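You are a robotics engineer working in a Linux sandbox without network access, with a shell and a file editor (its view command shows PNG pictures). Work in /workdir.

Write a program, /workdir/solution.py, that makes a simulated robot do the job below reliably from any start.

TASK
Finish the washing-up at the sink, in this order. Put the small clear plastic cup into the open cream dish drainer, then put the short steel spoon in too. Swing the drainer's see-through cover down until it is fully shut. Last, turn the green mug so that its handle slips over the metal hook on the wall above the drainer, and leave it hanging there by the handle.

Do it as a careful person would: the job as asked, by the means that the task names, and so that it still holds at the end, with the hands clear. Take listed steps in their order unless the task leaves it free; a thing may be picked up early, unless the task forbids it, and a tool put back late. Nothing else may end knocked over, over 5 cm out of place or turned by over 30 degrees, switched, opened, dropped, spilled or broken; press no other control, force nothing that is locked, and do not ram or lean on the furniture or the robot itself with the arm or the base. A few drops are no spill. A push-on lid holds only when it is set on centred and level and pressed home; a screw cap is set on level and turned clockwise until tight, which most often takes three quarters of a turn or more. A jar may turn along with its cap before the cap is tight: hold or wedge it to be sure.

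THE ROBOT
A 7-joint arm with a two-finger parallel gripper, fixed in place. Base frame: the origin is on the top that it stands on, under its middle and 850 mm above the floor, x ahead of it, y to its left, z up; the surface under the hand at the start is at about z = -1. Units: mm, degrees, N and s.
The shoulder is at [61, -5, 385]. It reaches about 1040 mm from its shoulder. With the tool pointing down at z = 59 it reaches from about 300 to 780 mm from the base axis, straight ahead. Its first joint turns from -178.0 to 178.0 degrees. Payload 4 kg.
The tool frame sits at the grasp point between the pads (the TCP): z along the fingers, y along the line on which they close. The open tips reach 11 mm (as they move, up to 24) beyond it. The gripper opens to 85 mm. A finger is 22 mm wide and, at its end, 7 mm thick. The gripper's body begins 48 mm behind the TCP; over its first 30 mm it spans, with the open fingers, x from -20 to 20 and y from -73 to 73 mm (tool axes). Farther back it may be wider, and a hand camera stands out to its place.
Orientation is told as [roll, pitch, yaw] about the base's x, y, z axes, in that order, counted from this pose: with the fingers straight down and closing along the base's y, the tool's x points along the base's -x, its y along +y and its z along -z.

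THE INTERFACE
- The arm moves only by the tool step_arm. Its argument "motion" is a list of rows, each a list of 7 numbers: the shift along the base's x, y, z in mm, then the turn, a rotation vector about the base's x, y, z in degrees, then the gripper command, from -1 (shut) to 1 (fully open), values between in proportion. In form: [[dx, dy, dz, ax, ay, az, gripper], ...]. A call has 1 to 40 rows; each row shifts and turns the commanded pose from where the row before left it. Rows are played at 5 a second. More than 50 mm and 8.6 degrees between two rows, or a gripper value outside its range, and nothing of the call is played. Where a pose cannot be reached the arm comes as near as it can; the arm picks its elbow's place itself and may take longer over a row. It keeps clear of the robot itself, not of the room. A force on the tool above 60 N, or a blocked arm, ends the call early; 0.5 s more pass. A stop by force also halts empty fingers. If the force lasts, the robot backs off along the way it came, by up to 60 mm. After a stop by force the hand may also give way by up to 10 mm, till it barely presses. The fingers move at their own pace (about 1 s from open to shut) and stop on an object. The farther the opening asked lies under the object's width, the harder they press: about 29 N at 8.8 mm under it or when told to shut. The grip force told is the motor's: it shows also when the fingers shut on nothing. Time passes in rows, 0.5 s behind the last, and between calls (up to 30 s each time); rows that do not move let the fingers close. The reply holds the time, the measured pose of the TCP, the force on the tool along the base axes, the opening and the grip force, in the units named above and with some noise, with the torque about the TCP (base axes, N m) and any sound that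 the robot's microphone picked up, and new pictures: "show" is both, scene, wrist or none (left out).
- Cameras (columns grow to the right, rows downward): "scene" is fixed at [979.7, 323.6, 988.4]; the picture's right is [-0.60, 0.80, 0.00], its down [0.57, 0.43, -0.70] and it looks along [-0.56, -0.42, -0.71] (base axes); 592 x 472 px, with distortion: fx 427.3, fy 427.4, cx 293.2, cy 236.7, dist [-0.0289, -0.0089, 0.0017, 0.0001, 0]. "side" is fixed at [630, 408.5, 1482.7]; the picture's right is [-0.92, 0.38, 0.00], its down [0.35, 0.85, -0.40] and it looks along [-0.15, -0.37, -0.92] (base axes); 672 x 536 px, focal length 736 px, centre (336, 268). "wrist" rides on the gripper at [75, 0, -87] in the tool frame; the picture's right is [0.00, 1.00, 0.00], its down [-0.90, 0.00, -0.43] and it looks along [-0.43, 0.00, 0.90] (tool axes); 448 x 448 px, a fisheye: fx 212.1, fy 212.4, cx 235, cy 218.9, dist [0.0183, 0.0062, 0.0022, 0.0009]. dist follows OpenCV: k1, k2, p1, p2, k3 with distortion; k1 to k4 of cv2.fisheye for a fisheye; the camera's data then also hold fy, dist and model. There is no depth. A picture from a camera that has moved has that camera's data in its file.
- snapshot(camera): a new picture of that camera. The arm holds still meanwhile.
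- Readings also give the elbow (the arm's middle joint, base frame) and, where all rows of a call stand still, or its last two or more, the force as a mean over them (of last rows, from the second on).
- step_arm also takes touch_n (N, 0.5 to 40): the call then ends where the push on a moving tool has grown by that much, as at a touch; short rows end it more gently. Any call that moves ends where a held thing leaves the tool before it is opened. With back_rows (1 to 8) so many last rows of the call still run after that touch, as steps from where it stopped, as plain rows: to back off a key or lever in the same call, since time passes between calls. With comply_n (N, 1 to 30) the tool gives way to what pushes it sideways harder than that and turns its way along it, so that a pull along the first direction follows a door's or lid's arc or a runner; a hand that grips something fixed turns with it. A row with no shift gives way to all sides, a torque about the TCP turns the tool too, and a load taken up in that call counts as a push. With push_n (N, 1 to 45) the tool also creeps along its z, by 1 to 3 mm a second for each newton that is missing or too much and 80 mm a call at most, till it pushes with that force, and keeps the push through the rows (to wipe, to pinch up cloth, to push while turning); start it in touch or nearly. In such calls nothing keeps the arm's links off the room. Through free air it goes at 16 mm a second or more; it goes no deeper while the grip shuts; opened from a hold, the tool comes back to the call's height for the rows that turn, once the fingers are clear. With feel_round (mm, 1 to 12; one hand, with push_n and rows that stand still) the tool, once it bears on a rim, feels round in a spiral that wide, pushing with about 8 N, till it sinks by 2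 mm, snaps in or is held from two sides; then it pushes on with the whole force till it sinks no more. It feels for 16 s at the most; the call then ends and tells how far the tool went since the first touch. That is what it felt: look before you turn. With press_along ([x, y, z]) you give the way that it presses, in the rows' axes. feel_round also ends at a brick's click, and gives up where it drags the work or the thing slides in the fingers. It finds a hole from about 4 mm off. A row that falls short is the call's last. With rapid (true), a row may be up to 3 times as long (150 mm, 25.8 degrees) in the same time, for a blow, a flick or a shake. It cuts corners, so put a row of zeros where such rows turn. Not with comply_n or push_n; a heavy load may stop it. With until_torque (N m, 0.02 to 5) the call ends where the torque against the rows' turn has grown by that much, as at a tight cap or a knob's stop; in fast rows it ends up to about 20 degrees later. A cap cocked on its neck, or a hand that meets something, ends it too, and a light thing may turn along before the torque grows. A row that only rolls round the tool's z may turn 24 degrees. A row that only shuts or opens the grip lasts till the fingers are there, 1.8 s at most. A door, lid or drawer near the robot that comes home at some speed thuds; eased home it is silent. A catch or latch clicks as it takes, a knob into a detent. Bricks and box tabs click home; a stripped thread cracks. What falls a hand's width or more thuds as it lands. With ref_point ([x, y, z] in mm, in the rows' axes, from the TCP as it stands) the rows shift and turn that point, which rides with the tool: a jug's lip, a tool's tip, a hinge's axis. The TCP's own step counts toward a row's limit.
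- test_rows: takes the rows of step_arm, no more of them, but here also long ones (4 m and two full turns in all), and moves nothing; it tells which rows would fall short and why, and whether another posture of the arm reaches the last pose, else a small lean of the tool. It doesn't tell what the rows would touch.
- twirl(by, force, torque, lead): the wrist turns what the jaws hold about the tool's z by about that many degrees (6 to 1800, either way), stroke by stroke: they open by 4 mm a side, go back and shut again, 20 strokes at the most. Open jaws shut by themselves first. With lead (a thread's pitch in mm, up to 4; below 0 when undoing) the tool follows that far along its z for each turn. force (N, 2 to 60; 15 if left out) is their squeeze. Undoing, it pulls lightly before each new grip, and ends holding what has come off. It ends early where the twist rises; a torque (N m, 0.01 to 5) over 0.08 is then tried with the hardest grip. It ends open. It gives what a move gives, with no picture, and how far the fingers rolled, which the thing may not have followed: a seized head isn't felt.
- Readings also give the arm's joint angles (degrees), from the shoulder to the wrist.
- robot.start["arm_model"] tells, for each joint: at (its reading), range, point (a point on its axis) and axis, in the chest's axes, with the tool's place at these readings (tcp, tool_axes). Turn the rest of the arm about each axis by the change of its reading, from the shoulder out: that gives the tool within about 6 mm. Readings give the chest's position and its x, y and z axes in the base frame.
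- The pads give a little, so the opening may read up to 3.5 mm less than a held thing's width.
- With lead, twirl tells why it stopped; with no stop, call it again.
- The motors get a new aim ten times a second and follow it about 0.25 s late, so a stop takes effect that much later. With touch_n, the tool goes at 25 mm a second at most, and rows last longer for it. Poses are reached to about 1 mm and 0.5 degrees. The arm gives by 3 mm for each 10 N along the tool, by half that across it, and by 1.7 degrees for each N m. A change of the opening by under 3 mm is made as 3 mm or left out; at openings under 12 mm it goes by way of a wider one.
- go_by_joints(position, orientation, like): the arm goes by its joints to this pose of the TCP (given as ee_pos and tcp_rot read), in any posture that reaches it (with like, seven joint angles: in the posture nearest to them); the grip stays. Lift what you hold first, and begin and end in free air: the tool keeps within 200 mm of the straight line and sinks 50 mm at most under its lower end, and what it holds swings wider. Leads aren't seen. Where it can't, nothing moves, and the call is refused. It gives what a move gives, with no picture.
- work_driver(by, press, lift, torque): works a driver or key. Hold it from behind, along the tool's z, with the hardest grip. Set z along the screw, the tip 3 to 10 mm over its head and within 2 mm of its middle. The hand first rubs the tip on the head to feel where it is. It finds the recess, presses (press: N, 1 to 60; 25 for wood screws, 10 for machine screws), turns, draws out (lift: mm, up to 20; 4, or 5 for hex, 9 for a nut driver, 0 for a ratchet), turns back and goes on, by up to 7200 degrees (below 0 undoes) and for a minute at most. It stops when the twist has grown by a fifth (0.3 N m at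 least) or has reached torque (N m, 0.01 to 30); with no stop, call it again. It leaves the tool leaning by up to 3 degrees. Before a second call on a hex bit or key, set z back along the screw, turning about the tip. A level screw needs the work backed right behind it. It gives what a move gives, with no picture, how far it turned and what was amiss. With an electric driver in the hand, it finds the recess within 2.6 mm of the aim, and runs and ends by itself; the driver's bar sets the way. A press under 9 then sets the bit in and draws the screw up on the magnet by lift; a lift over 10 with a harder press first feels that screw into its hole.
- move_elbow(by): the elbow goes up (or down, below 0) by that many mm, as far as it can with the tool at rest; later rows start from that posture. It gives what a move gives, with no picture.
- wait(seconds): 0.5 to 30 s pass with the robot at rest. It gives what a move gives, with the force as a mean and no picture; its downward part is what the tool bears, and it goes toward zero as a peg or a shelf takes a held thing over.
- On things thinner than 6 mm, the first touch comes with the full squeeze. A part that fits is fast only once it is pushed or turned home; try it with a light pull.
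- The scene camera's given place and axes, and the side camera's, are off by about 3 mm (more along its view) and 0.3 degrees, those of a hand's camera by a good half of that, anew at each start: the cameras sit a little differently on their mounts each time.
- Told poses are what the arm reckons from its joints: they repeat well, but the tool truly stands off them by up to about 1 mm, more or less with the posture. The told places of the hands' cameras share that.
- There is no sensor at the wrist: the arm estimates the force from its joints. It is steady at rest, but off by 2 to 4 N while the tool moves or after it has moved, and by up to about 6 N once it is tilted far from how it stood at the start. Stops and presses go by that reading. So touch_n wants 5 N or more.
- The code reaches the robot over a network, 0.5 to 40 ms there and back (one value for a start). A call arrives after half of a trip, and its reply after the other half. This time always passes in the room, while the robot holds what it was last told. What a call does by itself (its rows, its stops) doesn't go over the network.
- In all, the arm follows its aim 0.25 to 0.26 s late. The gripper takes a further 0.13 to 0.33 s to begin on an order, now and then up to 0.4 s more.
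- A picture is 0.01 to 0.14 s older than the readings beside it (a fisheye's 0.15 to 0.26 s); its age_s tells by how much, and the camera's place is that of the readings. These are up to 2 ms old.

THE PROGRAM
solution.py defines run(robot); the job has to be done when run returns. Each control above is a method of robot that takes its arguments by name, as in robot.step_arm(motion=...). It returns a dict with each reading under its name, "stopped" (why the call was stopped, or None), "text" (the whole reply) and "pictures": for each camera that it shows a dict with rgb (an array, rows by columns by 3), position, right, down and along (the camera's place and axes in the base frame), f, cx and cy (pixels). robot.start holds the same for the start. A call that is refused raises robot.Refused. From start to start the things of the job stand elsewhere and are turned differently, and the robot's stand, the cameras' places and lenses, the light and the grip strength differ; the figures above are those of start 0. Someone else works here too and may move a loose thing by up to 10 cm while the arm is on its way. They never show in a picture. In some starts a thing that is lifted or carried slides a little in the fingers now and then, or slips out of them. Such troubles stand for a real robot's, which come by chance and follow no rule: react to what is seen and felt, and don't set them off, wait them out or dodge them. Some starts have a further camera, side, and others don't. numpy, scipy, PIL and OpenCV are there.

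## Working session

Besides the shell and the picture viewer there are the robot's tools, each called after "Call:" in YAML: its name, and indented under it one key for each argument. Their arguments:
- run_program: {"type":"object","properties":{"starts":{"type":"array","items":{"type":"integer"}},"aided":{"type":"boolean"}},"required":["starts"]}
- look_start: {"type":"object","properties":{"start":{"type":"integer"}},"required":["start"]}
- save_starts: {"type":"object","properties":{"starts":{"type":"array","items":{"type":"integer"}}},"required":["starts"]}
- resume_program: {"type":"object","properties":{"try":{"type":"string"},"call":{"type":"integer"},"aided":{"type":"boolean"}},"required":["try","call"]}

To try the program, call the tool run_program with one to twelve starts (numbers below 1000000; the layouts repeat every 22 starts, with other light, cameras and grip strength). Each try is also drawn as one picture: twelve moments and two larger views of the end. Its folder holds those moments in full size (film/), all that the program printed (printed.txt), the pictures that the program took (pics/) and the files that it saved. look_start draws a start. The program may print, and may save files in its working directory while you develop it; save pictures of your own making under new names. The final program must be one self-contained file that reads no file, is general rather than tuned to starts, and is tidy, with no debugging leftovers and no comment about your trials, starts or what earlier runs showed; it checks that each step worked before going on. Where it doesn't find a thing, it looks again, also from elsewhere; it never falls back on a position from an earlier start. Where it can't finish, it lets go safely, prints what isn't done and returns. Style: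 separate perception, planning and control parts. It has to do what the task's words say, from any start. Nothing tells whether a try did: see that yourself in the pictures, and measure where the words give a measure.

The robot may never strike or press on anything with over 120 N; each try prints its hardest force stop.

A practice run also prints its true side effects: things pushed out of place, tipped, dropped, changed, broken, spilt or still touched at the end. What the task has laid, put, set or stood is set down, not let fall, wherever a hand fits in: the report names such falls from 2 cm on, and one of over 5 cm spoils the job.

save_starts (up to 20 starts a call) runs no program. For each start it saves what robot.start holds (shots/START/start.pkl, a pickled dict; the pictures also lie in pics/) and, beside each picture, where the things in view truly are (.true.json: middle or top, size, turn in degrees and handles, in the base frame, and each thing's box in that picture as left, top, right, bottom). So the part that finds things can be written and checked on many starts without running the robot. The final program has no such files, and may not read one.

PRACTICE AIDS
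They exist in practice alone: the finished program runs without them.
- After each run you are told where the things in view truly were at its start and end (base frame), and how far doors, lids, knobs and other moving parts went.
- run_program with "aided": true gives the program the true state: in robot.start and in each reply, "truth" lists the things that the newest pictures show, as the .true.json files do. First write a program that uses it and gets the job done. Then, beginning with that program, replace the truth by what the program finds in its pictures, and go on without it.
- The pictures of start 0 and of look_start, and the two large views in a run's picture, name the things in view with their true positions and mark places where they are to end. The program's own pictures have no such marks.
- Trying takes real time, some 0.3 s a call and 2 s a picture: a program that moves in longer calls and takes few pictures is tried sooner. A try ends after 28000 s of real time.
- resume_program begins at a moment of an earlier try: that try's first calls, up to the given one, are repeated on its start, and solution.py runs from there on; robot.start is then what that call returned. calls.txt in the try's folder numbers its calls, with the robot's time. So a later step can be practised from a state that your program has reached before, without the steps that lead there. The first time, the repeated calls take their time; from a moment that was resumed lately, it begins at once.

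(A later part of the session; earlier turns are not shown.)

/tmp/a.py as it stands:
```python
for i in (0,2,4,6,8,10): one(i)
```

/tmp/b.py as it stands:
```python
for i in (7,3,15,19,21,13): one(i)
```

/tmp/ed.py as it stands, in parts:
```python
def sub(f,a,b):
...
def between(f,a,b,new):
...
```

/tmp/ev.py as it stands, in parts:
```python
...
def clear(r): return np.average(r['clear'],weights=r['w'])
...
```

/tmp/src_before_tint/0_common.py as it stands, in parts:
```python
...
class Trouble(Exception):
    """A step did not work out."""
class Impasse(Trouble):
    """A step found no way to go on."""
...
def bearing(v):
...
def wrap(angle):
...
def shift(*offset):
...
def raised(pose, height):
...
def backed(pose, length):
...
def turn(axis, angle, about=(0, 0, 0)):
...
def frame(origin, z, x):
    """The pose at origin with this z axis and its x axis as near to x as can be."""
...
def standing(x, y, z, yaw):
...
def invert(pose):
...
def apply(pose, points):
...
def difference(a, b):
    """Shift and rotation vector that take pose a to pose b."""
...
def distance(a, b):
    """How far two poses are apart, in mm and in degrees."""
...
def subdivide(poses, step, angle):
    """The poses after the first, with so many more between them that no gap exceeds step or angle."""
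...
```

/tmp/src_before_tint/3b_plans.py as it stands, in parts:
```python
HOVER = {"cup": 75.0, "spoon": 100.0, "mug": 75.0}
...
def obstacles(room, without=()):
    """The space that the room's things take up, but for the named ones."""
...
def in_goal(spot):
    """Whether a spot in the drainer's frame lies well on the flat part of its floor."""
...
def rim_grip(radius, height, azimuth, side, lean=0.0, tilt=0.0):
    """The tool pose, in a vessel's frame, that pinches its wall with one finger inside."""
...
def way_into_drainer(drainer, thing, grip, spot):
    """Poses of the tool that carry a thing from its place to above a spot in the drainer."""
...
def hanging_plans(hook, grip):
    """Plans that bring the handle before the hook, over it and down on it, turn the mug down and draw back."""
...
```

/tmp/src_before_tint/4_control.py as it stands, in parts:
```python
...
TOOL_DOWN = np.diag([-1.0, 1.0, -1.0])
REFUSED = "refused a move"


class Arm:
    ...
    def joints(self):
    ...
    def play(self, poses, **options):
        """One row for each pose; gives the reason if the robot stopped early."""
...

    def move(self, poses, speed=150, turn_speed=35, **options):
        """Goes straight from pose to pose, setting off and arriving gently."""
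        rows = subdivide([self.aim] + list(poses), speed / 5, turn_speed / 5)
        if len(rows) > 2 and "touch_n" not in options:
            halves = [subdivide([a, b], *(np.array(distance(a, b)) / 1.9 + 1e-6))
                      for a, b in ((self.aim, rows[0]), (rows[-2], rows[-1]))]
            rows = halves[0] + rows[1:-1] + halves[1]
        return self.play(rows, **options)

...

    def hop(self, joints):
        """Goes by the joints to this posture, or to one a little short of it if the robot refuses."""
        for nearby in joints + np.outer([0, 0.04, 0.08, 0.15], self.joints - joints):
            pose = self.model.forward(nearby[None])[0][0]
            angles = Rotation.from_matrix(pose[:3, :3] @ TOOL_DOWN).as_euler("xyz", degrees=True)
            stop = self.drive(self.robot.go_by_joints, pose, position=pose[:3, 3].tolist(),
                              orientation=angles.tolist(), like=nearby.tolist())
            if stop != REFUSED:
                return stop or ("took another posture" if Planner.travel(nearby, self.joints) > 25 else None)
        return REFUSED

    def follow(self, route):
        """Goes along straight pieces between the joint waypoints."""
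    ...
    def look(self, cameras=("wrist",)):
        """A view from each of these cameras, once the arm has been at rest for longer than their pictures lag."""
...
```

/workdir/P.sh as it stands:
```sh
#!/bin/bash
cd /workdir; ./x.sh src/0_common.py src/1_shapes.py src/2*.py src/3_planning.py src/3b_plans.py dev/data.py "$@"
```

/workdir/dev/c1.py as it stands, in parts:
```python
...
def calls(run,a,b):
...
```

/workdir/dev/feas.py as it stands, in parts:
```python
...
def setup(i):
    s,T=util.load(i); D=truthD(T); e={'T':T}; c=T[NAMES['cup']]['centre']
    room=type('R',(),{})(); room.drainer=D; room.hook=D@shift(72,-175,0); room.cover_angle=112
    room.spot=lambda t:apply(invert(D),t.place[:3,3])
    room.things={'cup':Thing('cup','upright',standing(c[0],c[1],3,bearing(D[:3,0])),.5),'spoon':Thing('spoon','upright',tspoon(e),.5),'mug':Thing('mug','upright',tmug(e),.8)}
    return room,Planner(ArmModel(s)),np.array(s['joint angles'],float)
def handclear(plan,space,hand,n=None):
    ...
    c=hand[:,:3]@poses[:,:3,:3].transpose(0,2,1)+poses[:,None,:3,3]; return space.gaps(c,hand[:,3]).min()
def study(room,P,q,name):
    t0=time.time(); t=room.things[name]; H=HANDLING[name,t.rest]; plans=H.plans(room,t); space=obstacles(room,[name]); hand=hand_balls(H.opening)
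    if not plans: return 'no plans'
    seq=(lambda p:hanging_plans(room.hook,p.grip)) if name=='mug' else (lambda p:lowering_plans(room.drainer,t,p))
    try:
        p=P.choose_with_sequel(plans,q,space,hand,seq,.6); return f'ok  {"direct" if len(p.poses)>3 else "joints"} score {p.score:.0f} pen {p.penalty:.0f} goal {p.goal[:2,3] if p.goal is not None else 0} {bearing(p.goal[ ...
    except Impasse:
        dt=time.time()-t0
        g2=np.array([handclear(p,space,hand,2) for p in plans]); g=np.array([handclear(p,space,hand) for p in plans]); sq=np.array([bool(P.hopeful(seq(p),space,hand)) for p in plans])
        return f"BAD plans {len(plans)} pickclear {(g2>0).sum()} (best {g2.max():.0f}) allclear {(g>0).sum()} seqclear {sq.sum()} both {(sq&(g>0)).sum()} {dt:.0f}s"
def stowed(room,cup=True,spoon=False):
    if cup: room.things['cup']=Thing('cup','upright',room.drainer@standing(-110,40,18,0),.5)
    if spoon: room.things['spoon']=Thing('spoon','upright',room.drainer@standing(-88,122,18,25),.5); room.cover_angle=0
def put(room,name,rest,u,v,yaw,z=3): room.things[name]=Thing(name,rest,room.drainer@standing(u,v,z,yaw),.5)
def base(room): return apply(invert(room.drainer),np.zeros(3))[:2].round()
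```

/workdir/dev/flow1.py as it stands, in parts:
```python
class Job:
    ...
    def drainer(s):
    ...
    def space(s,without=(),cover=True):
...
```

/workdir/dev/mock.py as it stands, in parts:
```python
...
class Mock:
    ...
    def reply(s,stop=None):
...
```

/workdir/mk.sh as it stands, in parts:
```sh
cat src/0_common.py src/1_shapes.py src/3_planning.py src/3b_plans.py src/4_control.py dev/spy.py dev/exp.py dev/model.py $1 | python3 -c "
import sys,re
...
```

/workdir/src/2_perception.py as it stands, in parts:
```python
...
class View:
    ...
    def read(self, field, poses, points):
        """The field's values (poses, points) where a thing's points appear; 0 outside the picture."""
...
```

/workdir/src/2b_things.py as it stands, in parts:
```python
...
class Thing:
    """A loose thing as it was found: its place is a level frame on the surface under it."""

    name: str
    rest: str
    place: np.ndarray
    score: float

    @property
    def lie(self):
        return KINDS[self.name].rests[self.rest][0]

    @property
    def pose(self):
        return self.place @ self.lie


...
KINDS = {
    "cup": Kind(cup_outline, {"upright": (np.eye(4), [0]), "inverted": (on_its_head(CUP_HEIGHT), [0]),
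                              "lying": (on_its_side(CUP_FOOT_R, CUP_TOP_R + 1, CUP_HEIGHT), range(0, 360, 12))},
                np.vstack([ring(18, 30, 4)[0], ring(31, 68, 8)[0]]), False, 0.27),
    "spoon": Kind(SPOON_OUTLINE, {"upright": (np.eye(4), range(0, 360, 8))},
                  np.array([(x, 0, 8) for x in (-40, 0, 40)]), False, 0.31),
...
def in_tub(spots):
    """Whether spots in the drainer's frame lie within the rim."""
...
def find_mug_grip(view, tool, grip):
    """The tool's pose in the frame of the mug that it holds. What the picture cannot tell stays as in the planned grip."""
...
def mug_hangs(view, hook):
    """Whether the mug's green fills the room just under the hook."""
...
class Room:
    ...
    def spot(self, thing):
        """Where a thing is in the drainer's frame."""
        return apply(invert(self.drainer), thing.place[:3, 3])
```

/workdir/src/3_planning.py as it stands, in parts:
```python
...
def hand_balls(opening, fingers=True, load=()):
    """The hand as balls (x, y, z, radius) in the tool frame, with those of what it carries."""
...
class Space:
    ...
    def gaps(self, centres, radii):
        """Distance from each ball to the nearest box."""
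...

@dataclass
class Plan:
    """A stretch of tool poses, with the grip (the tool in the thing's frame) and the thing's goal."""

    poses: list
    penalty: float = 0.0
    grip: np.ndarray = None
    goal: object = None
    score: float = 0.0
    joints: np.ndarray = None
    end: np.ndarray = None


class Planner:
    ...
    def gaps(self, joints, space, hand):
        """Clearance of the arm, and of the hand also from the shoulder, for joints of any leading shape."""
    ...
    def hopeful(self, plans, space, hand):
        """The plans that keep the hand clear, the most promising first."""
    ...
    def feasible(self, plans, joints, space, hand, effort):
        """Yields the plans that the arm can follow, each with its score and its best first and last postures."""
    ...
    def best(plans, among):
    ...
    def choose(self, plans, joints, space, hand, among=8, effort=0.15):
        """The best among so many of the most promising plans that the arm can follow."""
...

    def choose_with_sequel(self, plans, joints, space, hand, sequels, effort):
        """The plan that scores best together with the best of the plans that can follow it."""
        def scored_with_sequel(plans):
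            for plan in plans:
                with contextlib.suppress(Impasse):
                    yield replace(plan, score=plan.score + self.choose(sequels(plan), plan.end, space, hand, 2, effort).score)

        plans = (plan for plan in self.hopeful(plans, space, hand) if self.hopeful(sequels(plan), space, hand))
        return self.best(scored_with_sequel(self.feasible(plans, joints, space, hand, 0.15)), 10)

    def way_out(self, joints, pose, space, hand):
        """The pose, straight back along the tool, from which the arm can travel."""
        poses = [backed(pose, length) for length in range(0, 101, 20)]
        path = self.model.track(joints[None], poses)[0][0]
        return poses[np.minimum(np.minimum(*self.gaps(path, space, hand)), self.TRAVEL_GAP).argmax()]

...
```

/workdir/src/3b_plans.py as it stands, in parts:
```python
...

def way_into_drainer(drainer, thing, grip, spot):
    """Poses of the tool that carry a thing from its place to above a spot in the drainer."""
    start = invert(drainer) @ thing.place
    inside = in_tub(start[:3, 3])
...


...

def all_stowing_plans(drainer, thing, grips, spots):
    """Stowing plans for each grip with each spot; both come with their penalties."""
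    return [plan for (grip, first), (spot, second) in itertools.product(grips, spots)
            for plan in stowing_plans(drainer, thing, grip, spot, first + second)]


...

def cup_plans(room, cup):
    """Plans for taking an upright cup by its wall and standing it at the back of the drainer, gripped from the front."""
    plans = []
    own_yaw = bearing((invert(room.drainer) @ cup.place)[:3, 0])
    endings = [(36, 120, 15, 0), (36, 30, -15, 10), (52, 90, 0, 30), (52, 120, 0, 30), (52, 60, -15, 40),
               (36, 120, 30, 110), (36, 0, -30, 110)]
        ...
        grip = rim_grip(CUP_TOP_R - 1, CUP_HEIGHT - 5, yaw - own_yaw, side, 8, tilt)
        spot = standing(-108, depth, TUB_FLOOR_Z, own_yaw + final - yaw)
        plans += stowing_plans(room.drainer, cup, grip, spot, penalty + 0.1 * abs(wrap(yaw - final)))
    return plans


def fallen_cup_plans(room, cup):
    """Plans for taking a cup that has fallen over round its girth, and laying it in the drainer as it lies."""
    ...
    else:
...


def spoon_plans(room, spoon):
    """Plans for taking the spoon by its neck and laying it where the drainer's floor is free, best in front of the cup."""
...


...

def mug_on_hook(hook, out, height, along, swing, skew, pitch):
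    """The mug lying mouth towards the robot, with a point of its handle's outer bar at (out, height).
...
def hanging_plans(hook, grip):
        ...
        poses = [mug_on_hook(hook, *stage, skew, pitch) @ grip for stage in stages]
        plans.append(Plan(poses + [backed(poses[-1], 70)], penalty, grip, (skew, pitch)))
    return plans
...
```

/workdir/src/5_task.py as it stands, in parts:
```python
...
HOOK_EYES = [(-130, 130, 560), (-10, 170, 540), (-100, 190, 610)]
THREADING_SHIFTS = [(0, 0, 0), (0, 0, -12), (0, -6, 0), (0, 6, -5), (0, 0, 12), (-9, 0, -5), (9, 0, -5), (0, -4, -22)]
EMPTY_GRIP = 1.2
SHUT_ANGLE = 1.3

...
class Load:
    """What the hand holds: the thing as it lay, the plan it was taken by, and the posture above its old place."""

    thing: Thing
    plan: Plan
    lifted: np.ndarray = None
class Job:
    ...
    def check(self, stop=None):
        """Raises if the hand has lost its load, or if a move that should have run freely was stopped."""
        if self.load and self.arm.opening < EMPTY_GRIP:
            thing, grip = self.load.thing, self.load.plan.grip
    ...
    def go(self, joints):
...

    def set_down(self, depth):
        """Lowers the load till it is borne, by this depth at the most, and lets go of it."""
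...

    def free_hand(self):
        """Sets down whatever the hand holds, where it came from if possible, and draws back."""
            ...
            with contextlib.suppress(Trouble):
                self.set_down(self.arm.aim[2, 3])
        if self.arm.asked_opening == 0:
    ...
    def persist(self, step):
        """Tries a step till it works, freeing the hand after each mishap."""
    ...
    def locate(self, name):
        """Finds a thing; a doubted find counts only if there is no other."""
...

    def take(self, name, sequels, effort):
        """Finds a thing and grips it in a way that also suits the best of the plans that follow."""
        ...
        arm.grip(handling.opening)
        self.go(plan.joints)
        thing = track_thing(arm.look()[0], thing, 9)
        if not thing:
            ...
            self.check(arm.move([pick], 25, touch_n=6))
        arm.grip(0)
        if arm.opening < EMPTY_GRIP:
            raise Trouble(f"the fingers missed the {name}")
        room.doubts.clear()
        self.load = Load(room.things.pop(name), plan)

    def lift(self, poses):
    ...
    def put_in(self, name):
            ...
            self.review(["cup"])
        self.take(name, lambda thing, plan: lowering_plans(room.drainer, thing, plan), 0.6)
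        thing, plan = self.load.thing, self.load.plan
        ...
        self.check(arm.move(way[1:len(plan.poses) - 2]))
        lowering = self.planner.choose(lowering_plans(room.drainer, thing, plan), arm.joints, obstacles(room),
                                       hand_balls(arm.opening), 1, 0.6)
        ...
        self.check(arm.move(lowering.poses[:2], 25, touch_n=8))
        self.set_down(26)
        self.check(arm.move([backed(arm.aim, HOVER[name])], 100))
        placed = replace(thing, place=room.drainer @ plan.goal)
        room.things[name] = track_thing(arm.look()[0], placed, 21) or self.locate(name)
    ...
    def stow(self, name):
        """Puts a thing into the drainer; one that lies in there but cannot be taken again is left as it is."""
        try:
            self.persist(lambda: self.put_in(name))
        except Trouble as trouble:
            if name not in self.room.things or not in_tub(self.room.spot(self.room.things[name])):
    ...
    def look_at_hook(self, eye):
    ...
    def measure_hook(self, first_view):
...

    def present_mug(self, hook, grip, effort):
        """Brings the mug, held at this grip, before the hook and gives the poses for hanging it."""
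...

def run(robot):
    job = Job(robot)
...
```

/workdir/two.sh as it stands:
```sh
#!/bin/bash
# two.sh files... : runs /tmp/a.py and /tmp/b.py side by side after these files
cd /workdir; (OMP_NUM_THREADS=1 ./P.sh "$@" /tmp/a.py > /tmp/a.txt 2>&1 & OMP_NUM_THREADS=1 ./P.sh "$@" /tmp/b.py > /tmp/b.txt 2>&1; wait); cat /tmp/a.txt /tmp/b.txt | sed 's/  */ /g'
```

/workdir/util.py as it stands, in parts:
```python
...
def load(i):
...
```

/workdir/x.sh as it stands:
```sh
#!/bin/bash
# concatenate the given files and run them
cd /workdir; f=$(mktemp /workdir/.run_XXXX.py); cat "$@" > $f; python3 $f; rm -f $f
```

```bash
cd /workdir && cp -r src src_025 && cat /tmp/ed.py && cat > /tmp/e1.py <<'E'
import sys; sys.path.insert(0,'/tmp')
from ed import *
P='src/3b_plans.py'; T='src/5_task.py'
between(P,'def way_into_drainer','def cup_plans','''def way_into_drainer(drainer, thing, grip, goal):
    """Poses of the tool that carry a thing from its place to above its goal, which is given in the drainer's frame."""
    start, spot = invert(drainer) @ thing.place, goal.place
    inside = in_tub(start[:3, 3])
    low = inside and (thing.name == "cup" or distance(start, spot)[0] < 20)
    height = start[2, 3] + 55 if low else TUB_RIM_Z + 26
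    under_hood = low and start[1, 3] < 20
    yaws = bearing(start[:3, 0]) + np.array([0.1, 0.35, 0.6]) * wrap(bearing(spot[:3, 0]) - bearing(start[:3, 0]))
    x, y, crossing = start[0, 3], max(start[1, 3], 265), np.clip(start[0, 3], -110, 110)
    round_front = [standing(*stop, height, yaw) for *stop, yaw in zip((x, crossing, crossing / 2), (y, 265, 165), yaws)]
    stops = [raised(start, 15 if under_hood else height - start[2, 3]), *([] if inside else round_front)]
    return [drainer @ pose @ grip for pose in [stop @ thing.lie for stop in stops] + [raised(goal.pose, height - spot[2, 3])]]


def stowing_plans(drainer, thing, grip, goal, penalty):
    """Going down on a thing and carrying it to above its goal; or only lifting it, to go on from there by the joints."""
    pick = thing.pose @ grip
    poses = [backed(pick, HOVER[thing.name]), raised(pick, 14 * (thing.name == "spoon"))]
    poses += way_into_drainer(drainer, thing, grip, goal)
    return [Plan(poses, penalty, grip, goal), Plan(poses[:3], penalty + 90, grip, goal)]


def all_stowing_plans(drainer, thing, grips, spots, rest):
    """Plans for leaving a thing in this rest, for each grip with each spot; both come with their penalties."""
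    return [plan for (grip, first), (spot, second) in itertools.product(grips, spots)
            for plan in stowing_plans(drainer, thing, grip, replace(thing, rest=rest, place=spot), first + second)]


def lowering_plans(room, thing, plan):
    """The way on from a stowing plan: down to just above the goal and back out."""
    low = room.drainer @ raised(plan.goal.pose, 12) @ plan.grip
    return [Plan([way_into_drainer(room.drainer, thing, plan.grip, plan.goal)[-1], low, backed(low, HOVER[thing.name])])]


''')
sub(P,'''        spot = standing(-108, depth, TUB_FLOOR_Z, own_yaw + final - yaw)
        plans += stowing_plans(room.drainer, cup, grip, spot, penalty''','''        goal = replace(cup, place=standing(-108, depth, TUB_FLOOR_Z, own_yaw + final - yaw))
        plans += stowing_plans(room.drainer, cup, grip, goal, penalty''')
sub(P,"own_yaw = bearing((invert(room.drainer) @ cup.place)[:3, 0])\n    endings","own_yaw = room.yaw(cup)\n    endings")
between(P,'def fallen_cup_plans','def spoon_plans','''def girth_grip(height, side, roll, tilt, back=0.0):
    """The tool pose, in a lying cup's frame, that takes it round its girth; it comes from the mouth's end if tilt is above 0."""
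    return backed(turn(Z, roll) @ turn(Y, tilt, height * Z) @ frame(height * Z, X, side * Z), back + abs(roll) / 4)


def righting_plans(room, cup):
    """Plans for taking a lying cup from the end of its mouth and standing it up at the back of the drainer."""
    plans = []
    for side, roll, tilt in itertools.product((1, -1), (0, -15, 15, -30, 30), (44, 56)):
        spots = [(standing(-108, depth, TUB_FLOOR_Z, towards + 180 - roll), (depth - 36) / 2) for depth in (36, 52)
                 for towards in range(0, 121, 20)]
        plans += all_stowing_plans(room.drainer, cup, [(girth_grip(55, side, roll, tilt, 5), abs(roll))], spots, "upright")
    return plans


def laying_plans(room, cup):
    """Plans for laying a lying cup in the open part of the drainer, best with its mouth to the front."""
    grips = [(girth_grip(height, side, roll, tilt), abs(roll) + abs(tilt - 9) / 2 + abs(height - 30))
             for side, roll in itertools.product((1, -1), (0, -15, 15, -30, 30, -45, 45))
             for height, tilt in ((30, 9), (30, -11), (30, -26), (25, -41), (45, 9), (55, 29), (58, 50))]
    spots = [(standing(-88, 65, TUB_FLOOR_Z, yaw), abs(wrap(yaw - 70))) for yaw in range(-110, 250, 30)]
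    if in_goal(room.spot(cup)):
        spots = [(spot, off) for spot, off in spots if off < abs(wrap(room.yaw(cup) - 70)) - 25]
    return all_stowing_plans(room.drainer, cup, grips, spots, "lying")


def inverted_cup_plans(room, cup):
    """Plans for taking a cup that stands on its head round its foot, and setting it in the drainer that way."""
    grips = [(turn(Z, yaw) @ turn(Y, tilt, 25 * Z) @ frame(25 * Z, Z, X), abs(tilt))
             for yaw, tilt in itertools.product(range(0, 360, 30), (0, -20, 20))]
    spots = [(standing(-95, 45, TUB_FLOOR_Z, room.yaw(cup) + spin), 0.2 * abs(spin)) for spin in range(-135, 181, 45)]
    return all_stowing_plans(room.drainer, cup, grips, spots, "inverted")


''')
sub(P,"grips, spots)\n\n\ndef cover_arc",'grips, spots, "upright")\n\n\ndef cover_arc')
sub(P,'''def mug_on_hook(''','''def turning_plans(room, mug):
    """Plans for turning the mug on its place, just off the counter, till its handle points towards the wall."""
    spin = np.clip(wrap(-75 - room.yaw(mug)), -120, 120)
    places = [raised(mug.place, 8) @ turn(Z, angle) for angle in np.linspace(0, spin, 7)]
    grips = [(rim_grip(MUG_R - 2, MUG_HEIGHT - 6, azimuth, side, 0, tilt), 0.6 * abs(tilt))
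             for azimuth, side, tilt in itertools.product(range(60, 301, 15), (1, -1), (0, -15, 15))]
    goal = replace(mug, place=invert(room.drainer) @ mug.place @ turn(Z, spin))
    return [Plan([backed(mug.pose @ grip, HOVER["mug"]), mug.pose @ grip] + [place @ grip for place in places], penalty, grip, goal)
            for grip, penalty in grips if abs(spin) > 30]


def mug_on_hook(''')
sub(P,"penalty, grip, (skew, pitch)))","penalty, grip))")
s=open(P).read(); s=s[:s.index('@dataclass\nclass Handling')]+'''def to_the_hook(room, mug, plan):
    return hanging_plans(room.hook, plan.grip)


def drawing_back(room, mug, plan):
    return [Plan([plan.poses[-1], backed(plan.poses[-1], HOVER["mug"])])]


@dataclass
class Way:
    """A way of taking a thing: its plans, the plans that follow one of them, and the fingers' opening beforehand."""

    plans: object
    sequels: object
    opening: float
    gentle: bool = False                        # the thing would crack under the fingers' full force
    effort: float = 0.6                         # what the arm's travel from a plan to its sequel costs
    least: float = -np.inf                      # the score that the sequel has to reach


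ANY_MUG_WAY = Way(mug_plans, to_the_hook, 34, effort=0.2)
WAYS = {**{("mug", rest): [ANY_MUG_WAY] for rest in KINDS["mug"].rests},
        ("mug", "upright"): [replace(ANY_MUG_WAY, least=240), Way(turning_plans, drawing_back, 34), ANY_MUG_WAY],
        ("cup", "upright"): [Way(cup_plans, lowering_plans, 36)],
        ("cup", "lying"): [Way(righting_plans, lowering_plans, 83, True), Way(laying_plans, lowering_plans, 80, True)],
        ("cup", "inverted"): [Way(inverted_cup_plans, lowering_plans, 80, True)],
        ("spoon", "upright"): [Way(spoon_plans, lowering_plans, 27)]}


def plan_taking(planner, room, thing, joints):
    """The first way of taking this thing that the arm can follow, with its best plan."""
    for way in WAYS[thing.name, thing.rest]:
        with contextlib.suppress(Impasse):
            return way, planner.choose_with_sequel(way.plans(room, thing), lambda plan: way.sequels(room, thing, plan), joints,
                                                   obstacles(room, [thing.name]), hand_balls(way.opening), way.effort, way.least)
    raise Impasse(f"no clear way of taking the {thing.name} was found")
'''; open(P,'w').write(s)

sub('src/2b_things.py','''        return apply(invert(self.drainer), thing.place[:3, 3])''','''        return apply(invert(self.drainer), thing.place[:3, 3])

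    def yaw(self, thing):
        """Which way a thing is turned in the drainer's frame."""
        return bearing((invert(self.drainer) @ thing.place)[:3, 0])''')

L='src/3_planning.py'
sub(L,"    goal: object = None\n","    goal: Thing = None\n")
sub(L,"    end: np.ndarray = None\n","    end: np.ndarray = None\n    sequel: object = None\n")
between(L,"    def choose_with_sequel","    def way_out",'''    def choose_with_sequel(self, plans, sequels, joints, space, hand, effort, least):
        """The plan that scores best together with the best of the plans that can follow it."""
        def with_sequels(plans):
            for plan in plans:
                with contextlib.suppress(Impasse):
                    sequel = self.choose(sequels(plan), plan.end, space, hand, 2, effort)
                    if sequel.score > least:
                        yield replace(plan, score=plan.score + sequel.score, sequel=sequel)

        plans = (plan for plan in self.hopeful(plans, space, hand) if self.hopeful(sequels(plan), space, hand))
        return self.best(with_sequels(self.feasible(plans, joints, space, hand, 0.15)), 10)

''')

C='src/4_control.py'
sub(C,'''REFUSED = "refused a move"
''','''REFUSED = "refused a move"
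EMPTY_GRIP = 1.2
''')
sub(C,'''    @property
    def balls(self):''','''    @property
    def holds(self):
        """Whether there is something between the fingers."""
        return self.opening > EMPTY_GRIP and self.reply["grasp_force"] > 1

    @property
    def balls(self):''')
sub(C,'''    def hop(self''','''    def grip_gently(self):
        """Closes the fingers step by step, only till they press with a few newtons."""
        while self.reply["grasp_force"] < 4 and self.asked_opening > 40:
            self.grip(self.asked_opening - 3.2)

    def hop(self''')

sub(T,"EMPTY_GRIP = 1.2\n","")
sub(T,'''the plan it was taken by, and the posture above its old place."""

    thing: Thing
''','''the way and plan it was taken by, and the posture above its old place."""

    thing: Thing
    way: Way
''')
sub(T,"if self.load and self.arm.opening < EMPTY_GRIP:","if self.load and not self.arm.holds:")
between(T,"    def set_down","    def free_hand",'''    def set_down(self, depth, thing):
        """Lowers the load till it is borne, by this depth at the most, and lets go of it, to rest like this thing."""
        self.arm.move([raised(self.arm.aim, -depth)], 15 if depth < 50 else 25, touch_n=5)
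        self.check()
        self.arm.grip(self.load.way.opening)
        self.room.things[thing.name] = replace(thing, place=self.arm.pose @ invert(thing.lie @ self.load.plan.grip))
        self.load = None

''')
sub(T,"self.set_down(self.arm.aim[2, 3])","self.set_down(self.arm.aim[2, 3], self.load.thing)")
between(T,"    def take(self","        self.go(plan.joints)\n        thing = track",'''    def take(self, name):
        """Finds a thing and grips it in a way that also suits what is to follow."""
        arm, room = self.arm, self.room
        thing = self.locate(name)
        if thing.score < 1.3 * KINDS[name].sure:
            room.doubts.append(thing)
        way, plan = plan_taking(self.planner, room, thing, arm.joints)
        arm.grip(way.opening)
''')
sub(T,'''        arm.grip(0)
        if arm.opening < EMPTY_GRIP:
            raise Trouble(f"the fingers missed the {name}")
        room.doubts.clear()
        self.load = Load(room.things.pop(name), plan)''','''        if way.gentle:
            arm.grip_gently()
        else:
            arm.grip(0)
        if not arm.holds:
            raise Trouble(f"the fingers missed the {name}")
        room.doubts.clear()
        self.load = Load(room.things.pop(name), way, plan)''')
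sub(T,"self.take(name, lambda thing, plan: lowering_plans(room.drainer, thing, plan), 0.6)","self.take(name)")
sub(T,"lowering_plans(room.drainer, thing, plan), arm.joints","lowering_plans(room, thing, plan), arm.joints")
sub(T,"self.set_down(26)","self.set_down(26, plan.goal)")
sub(T,"placed = replace(thing, place=room.drainer @ plan.goal)","placed = replace(plan.goal, place=room.drainer @ plan.goal.place)")
sub(T,'''        """Puts a thing into the drainer; one that lies in there but cannot be taken again is left as it is."""
        try:
            self.persist(lambda: self.put_in(name))
''','''        """Puts a thing into the drainer, and again while it lies on its side. If it is in but cannot be taken, it is left."""
        try:
            for _ in range(4):
                self.persist(lambda: self.put_in(name))
                if self.room.things[name].rest != "lying":
                    return
''')
sub(T,"            if arm.opening < EMPTY_GRIP:\n","            if not arm.holds:\n")
between(T,"    def present_mug","def run(robot)",'''    def take_mug(self):
        """Lifts the mug and brings it before the hook; one that stands badly for that is turned on its place first."""
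        arm = self.arm
        for _ in range(3):
            self.take("mug")
            plan = self.load.plan
            moved = arm.aim @ invert(plan.poses[1])
            self.lift([moved @ pose for pose in plan.poses[2:]])
            if plan.goal is None:
                return self.go(plan.sequel.joints)
            self.set_down(16, plan.goal)
            self.check(arm.move([backed(arm.aim, HOVER["mug"])], 100))
        raise Impasse("the mug could not be turned so as to take it")

    def caught(self):
        """Whether a light pull away from the wall finds the handle held by the hook."""
        seated = self.arm.aim
        held = self.arm.move([shift(24 * self.room.hook[:3, 1]) @ seated], 12, touch_n=5)
        self.check(self.arm.move([seated], 25) if held else None)
        return bool(held)

    def turn_down(self, poses):
        """Turns the mug down about its handle, yielding wherever it presses. If it will not go, turns it back."""
        arm, rows = self.arm, poses[:1] + subdivide(poses, 8, 3)
        for attempt in range(6):
            done = np.argmin([distance(arm.aim, row)[1] for row in rows])
            rows = [shift(difference(rows[done], arm.aim)[0]) @ row for row in rows]
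            if attempt == 5:
                self.check(arm.move(rows[done::-1], 40, 15))
            elif not arm.play(rows[done + 1:], touch_n=10 + 2 * attempt):
                return True
            self.check()
        return False

    def thread(self, before, above, seated, *swing):
        """Lowers the handle over the hook's tip and turns the mug down; tells whether that worked, else goes back."""
        arm = self.arm
        self.check(arm.move([before], 50))
        if not arm.move([above], 25, touch_n=6) and arm.move([seated], 20, touch_n=6):
            arm.move([raised(arm.aim, 3)], 20)
        self.check()
        if distance(arm.pose, seated)[0] < 12 and self.caught() and self.turn_down([seated, *swing]):
            return True
        arm.move([raised(arm.aim, above[2, 3] - arm.aim[2, 3])], 25, touch_n=10)
        self.check(arm.move([before], 50))
        return False

    def hang_mug(self):
        arm, room = self.arm, self.room
        view = self.look_at_hook(HOOK_EYES[0])
        if mug_hangs(view, room.hook):
            return
        self.measure_hook(view)
        self.take_mug()
        for offset in THREADING_SHIFTS:
            grip = find_mug_grip(arm.look()[0], arm.pose, self.load.plan.grip)
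            plan = self.planner.choose(hanging_plans(room.hook @ shift(offset), grip), arm.joints, obstacles(room),
                                       hand_balls(24), 3, 1.0)
            self.go(plan.joints)
            if self.thread(*plan.poses[:-1]):
                break
        else:
            raise Trouble("the mug's handle did not catch on the hook")
        arm.move([raised(arm.aim, -12)], 12, touch_n=5)
        self.check()
        arm.grip(28)
        room.things["mug"], self.load = Thing("mug", "upright", room.hook @ shift(0, 45, 400), 0.0), None
        self.check(arm.move([backed(arm.aim, 70)], 40))
        if not any(mug_hangs(self.look_at_hook(eye), room.hook) for eye in ((-110, 220, 520), (-40, 260, 500))):
            raise Trouble("the mug is not seen to hang on the hook")


''')
E
python3 /tmp/e1.py && ./build.sh && python3 - <<'E'
import pickle,glob
for f in glob.glob('/workdir/runs/02[35]*/calls.pkl'):
    pass
import numpy as np
m=[]
for f in glob.glob('/workdir/runs/02[35]*/calls.pkl'):
    for n,name,tag,kw,r in pickle.load(open(f,'rb')):
        if name=='step_arm':
            g=kw['motion'][-1][-1]
            m.append((g==-1,r['gripper_width'],r['grasp_force']))
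m=np.array(m); print('shut&held min force',m[(m[:,0]==1)&(m[:,1]>1.2),2].min(),'open max force',np.sort(m[m[:,0]==0,2])[-8:])
E
```

```text
def sub(f,a,b):
    s=open(f).read(); assert s.count(a)==1,(f,a,s.count(a)); open(f,'w').write(s.replace(a,b))
def between(f,a,b,new):
    s=open(f).read(); i=s.index(a); j=s.index(b,i); open(f,'w').write(s[:i]+new+s[j:])
1825 solution.py
shut&held min force 19.8 open max force [1.2 1.3 1.3 1.3 1.7 1.9 1.9 2.1]
```

```bash
cd /workdir && cat > /tmp/e2.py <<'E'
import sys; sys.path.insert(0,'/tmp')
from ed import *
T='src/5_task.py'; C='src/4_control.py'
between(T,"        arm, rows = self.arm, poses[:1] + subdivide","    def thread",'''        arm, rows, done = self.arm, poses[:1] + subdivide(poses, 8, 3), 0
        for force in (10, 10, 13, 16):
            if not arm.play(arm.from_here(rows[done:]), touch_n=force):
                return True
            self.check()
            done = np.argmin([distance(arm.aim, row)[1] for row in rows])
        self.check(arm.play(arm.from_here(rows[done::-1])))
        return False

''')
sub(C,'["grasp_force"] > 1\n','["grasp_force"] > 2\n')
sub(C,'''    def move(self''','''    def from_here(self, poses):
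        """The poses after the first, shifted as if the first were where the tool is."""
        return [shift(difference(poses[0], self.aim)[0]) @ pose for pose in poses[1:]]

    def move(self''')
F='dev/feas.py'
sub(F,"    room.spot=lambda t:apply(invert(D),t.place[:3,3])\n","    room.spot=lambda t:apply(invert(D),t.place[:3,3]); room.yaw=lambda t:bearing((invert(D)@t.place)[:3,0])\n")
between(F,"def study","def stowed",'''def study(room,P,q,name):
    t0=time.time(); t=room.things[name]
    try:
        w,p=plan_taking(P,room,t,q); g=p.goal
        return p,f'{w.plans.__name__[:4]}{"" if len(p.poses)>3 else "J"} {p.score:.0f}/{p.sequel.score:.0f} p{p.penalty:.0f}'+(f' ({g.place[0,3]:.0f},{g.place[1,3]:.0f},{bearing(g.place[:3,0]):.0f})' if g else '')+f' {time.time()-t0:.0f}s'
    except Impasse:
        dt=time.time()-t0; w=WAYS[name,t.rest][-1]; plans=w.plans(room,t); space=obstacles(room,[name]); hand=hand_balls(w.opening)
        if not plans: return None,'noplans'
        g2=np.array([handclear(p,space,hand,2) for p in plans]); g=np.array([handclear(p,space,hand) for p in plans])
        return None,f"BAD pick {(g2>0).sum()} ({g2.max():.0f}) all {(g>0).sum()} {dt:.0f}s"
def chain(i,u,v,yaw,z=18):
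    room,P,q=setup(i); put(room,'cup','lying',u,v,yaw,z); out=[]
    for _ in range(3):
        p,s=study(room,P,q,'cup'); out.append(s)
        if not p: break
        room.things['cup']=replace(p.goal,place=room.drainer@p.goal.place); q=p.end
        if p.goal.rest!='lying': break
    if room.things['cup'].rest=='lying': out.append('SPOON '+study(room,P,q,'spoon')[1])
    print(i,(u,v,yaw),' > '.join(out),flush=True)
''')
E
python3 /tmp/e2.py; cat > /tmp/t.py <<'E'
REAL=[(-58,28,-128),(-105,148,157),(-101,-20,-133),(-64,149,152),(-94,15,-149),(-54,-47,-133),(-140,30,-87),(-55,54,-70)]
E
echo 'for c in REAL: chain(6,*c)' > /tmp/a.py; echo 'for c in REAL: chain(2,*c)' > /tmp/b.py; time ./two.sh dev/feas.py /tmp/t.py
```

```text
6 (-58, 28, -128) BAD pick 36 (9) all 28 1s > SPOON spoo 496/257 p30 (-88,122,25) 2s
6 (-105, 148, 157) BAD pick 50 (1) all 36 1s > SPOON spoo 470/276 p80 (-88,38,55) 2s
6 (-101, -20, -133) layi 401/281 p115 (-88,65,160) 3s > layi 444/273 p90 (-88,65,130) 2s > layi 455/278 p50 (-88,65,70) 2s > SPOON BAD pick 84 (12) all 83 0s
6 (-64, 149, 152) BAD pick 36 (3) all 23 1s > SPOON spoo 470/279 p81 (-56,38,55) 4s
6 (-94, 15, -149) layi 410/282 p115 (-88,65,160) 2s > layi 451/282 p75 (-88,65,130) 2s > layi 462/270 p60 (-88,65,100) 1s > SPOON BAD pick 98 (12) all 91 0s
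6 (-54, -47, -133) BAD pick 24 (2) all 18 2s > SPOON spoo 471/242 p4 (-88,122,-5) 4s
6 (-140, 30, -87) BAD pick 0 (-11) all 0 1s > SPOON spoo 481/246 p0 (-88,122,25) 3s
6 (-55, 54, -70) BAD pick 112 (6) all 87 2s > SPOON BAD pick 252 (12) all 202 0s
2 (-58, 28, -128) BAD pick 36 (9) all 28 2s > SPOON spoo 485/254 p30 (-88,122,25) 1s
2 (-105, 148, 157) BAD pick 50 (1) all 36 0s > SPOON spoo 455/271 p81 (-56,38,55) 3s
2 (-101, -20, -133) layi 388/300 p168 (-88,65,-140) 3s > layi 407/280 p130 (-88,65,-170) 2s > layi 430/302 p105 (-88,65,160) 3s > SPOON BAD pick 98 (12) all 97 0s
2 (-64, 149, 152) BAD pick 36 (3) all 23 0s > SPOON spoo 462/278 p81 (-56,38,55) 2s
2 (-94, 15, -149) layi 393/277 p115 (-88,65,160) 2s > layi 463/295 p90 (-88,65,130) 3s > layi 463/270 p60 (-88,65,100) 2s > SPOON BAD pick 98 (12) all 91 0s
2 (-54, -47, -133) BAD pick 24 (2) all 18 1s > SPOON spoo 483/249 p0 (-88,122,25) 4s
2 (-140, 30, -87) BAD pick 0 (-11) all 0 1s > SPOON spoo 483/249 p0 (-88,122,25) 3s
2 (-55, 54, -70) BAD pick 112 (6) all 87 2s > SPOON BAD pick 252 (12) all 202 1s
real	0m45.935s
user	1m29.474s
sys	0m0.582s
```

```bash
cd /workdir && cat > /tmp/t.py <<'E'
def worst(poses,space,hand):
    poses=np.array(poses); poses=np.concatenate([poses,(poses[1:]+poses[:-1])/2])
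    c=hand[:,:3]@poses[:,:3,:3].transpose(0,2,1)+poses[:,None,:3,3]; g=space.gaps(c,hand[:,3]); k=np.unravel_index(g.argmin(),g.shape)
    return g.min(),k,apply(invert(room.drainer),c[k]).round()
room,P,q=setup(2); put(room,'cup','lying',-88,65,70,18); t=room.things['cup']; space=obstacles(room,['cup']); hand=hand_balls(80)
for h,tilt in ((30,9),(30,-26),(55,29)):
  for side in (1,-1):
    g=girth_grip(h,side,0,tilt); out=[]
    for yaw in range(-110,250,30):
        p=Plan([],0,g,replace(t,place=standing(-88,65,18,yaw))); w=worst(lowering_plans(room,t,p)[0].poses,space,hand); out.append(f'{yaw}:{w[0]:.0f}b{w[1][1]}')
    print(h,tilt,side,' '.join(out))
hand=hand_balls(83)
for p in righting_plans(room,t)[:28:2]:
    print(bearing(p.goal.place[:3,0]).round(),worst(p.poses,space,hand),worst(lowering_plans(room,t,p)[0].poses,space,hand))
print(hand)
E
./P.sh dev/feas.py /tmp/t.py | sed 's/np.int64//g; s/np.float64//g; s/array//g; s/  */ /g; s/\(\.[0-9]\)[0-9]*/\1/g'
```

```text
30 9 1 -110:-7b7 -80:-4b12 -50:-9b12 -20:-0b12 10:15b2 40:12b8 70:3b9 100:8b0 130:11b0 160:13b3 190:5b7 220:-7b7
30 9 -1 -110:13b9 -80:3b9 -50:7b8 -20:-2b7 10:-0b7 40:-22b7 70:-22b5 100:-22b7 130:-18b12 160:-11b12 190:24b12 220:26b10
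30 -26 1 -110:1b2 -80:-4b14 -50:-19b14 -20:-25b2 10:-25b2 40:-39b0 70:-22b7 100:-21b12 130:-22b5 160:-22b7 190:24b7 220:19b9
30 -26 -1 -110:-21b3 -80:-21b3 -50:-21b3 -20:-21b1 10:-22b1 40:-39b0 70:-22b12 100:-19b12 130:2b0 160:9b0 190:16b3 220:7b7
55 29 1 -110:-26b0 -80:-26b0 -50:-24b0 -20:-7b12 10:30b10 40:30b10 70:1b3 100:-4b3 130:-20b3 160:-20b3 190:-15b3 220:-22b5
55 29 -1 -110:-26b0 -80:-26b0 -50:-24b0 -20:-0b0 10:13b7 40:23b7 70:16b14 100:0b13 130:-4b13 160:-8b2 190:-8b2 220:-20b0
180.0 ((-21.0), ((4), (3)), ([-34., 213., 120.])) ((-18.7), ((0), (7)), ([-33., 6., 281.]))
-160.0 ((-21.0), ((4), (3)), ([-34., 213., 120.])) ((8.5), ((0), (7)), ([-27., 33., 281.]))
-140.0 ((-21.0), ((4), (3)), ([-34., 213., 120.])) ((19.1), ((1), (15)), ([-136., 71., 86.]))
-120.0 ((-21.0), ((4), (3)), ([-34., 213., 120.])) ((4.8), ((1), (14)), ([-141., 88., 112.]))
-100.0 ((-21.0), ((4), (3)), ([-34., 213., 120.])) ((-10.7), ((1), (14)), ([-157., 73., 112.]))
-80.0 ((-21.0), ((4), (3)), ([-34., 213., 120.])) ((-20.0), ((1), (14)), ([-167., 54., 112.]))
-60.0 ((-21.0), ((4), (3)), ([-34., 213., 120.])) ((-20.0), ((1), (14)), ([-169., 33., 112.]))
180.0 ((-21.0), ((4), (3)), ([-34., 213., 120.])) ((-2.8), ((0), (7)), ([-33., 22., 281.]))
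-160.0 ((-21.0), ((4), (3)), ([-34., 213., 120.])) ((24.5), ((0), (7)), ([-27., 49., 281.]))
-140.0 ((-21.0), ((4), (3)), ([-34., 213., 120.])) ((19.1), ((1), (15)), ([-136., 87., 86.]))
-120.0 ((-21.0), ((4), (3)), ([-34., 213., 120.])) ((4.8), ((1), (14)), ([-141., 104., 112.]))
-100.0 ((-21.0), ((4), (3)), ([-34., 213., 120.])) ((-10.7), ((1), (14)), ([-157., 89., 112.]))
-80.0 ((-21.0), ((4), (3)), ([-34., 213., 120.])) ((-20.0), ((1), (14)), ([-167., 70., 112.]))
-60.0 ((-21.0), ((4), (3)), ([-34., 213., 120.])) ((-20.0), ((1), (14)), ([-169., 49., 112.]))
[[ 0. 0. -135. 40. ]
 [ 0. 0. -105. 40. ]
 [ -40. 0. -100. 25. ]
 [ 82. 0. -98. 21. ]
 [ 55. 0. -115. 14. ]
 [ 58. 0. -155. 22. ]
 [ 0. 0. -66. 22. ]
 [ 58. -30. -155. 22. ]
 [ 0. -51.2 -70. 22. ]
 [ 0. -54.5 -34.2 20. ]
 [ 0. -44.5 3.6 11. ]
 [ 0. -44.5 -16.4 11. ]
 [ 58. 30. -155. 22. ]
 [ 0. 51.2 -70. 22. ]
 [ 0. 54.5 -34.2 20. ]
 [ 0. 44.5 3.6 11. ]
 [ 0. 44.5 -16.4 11. ]]
```

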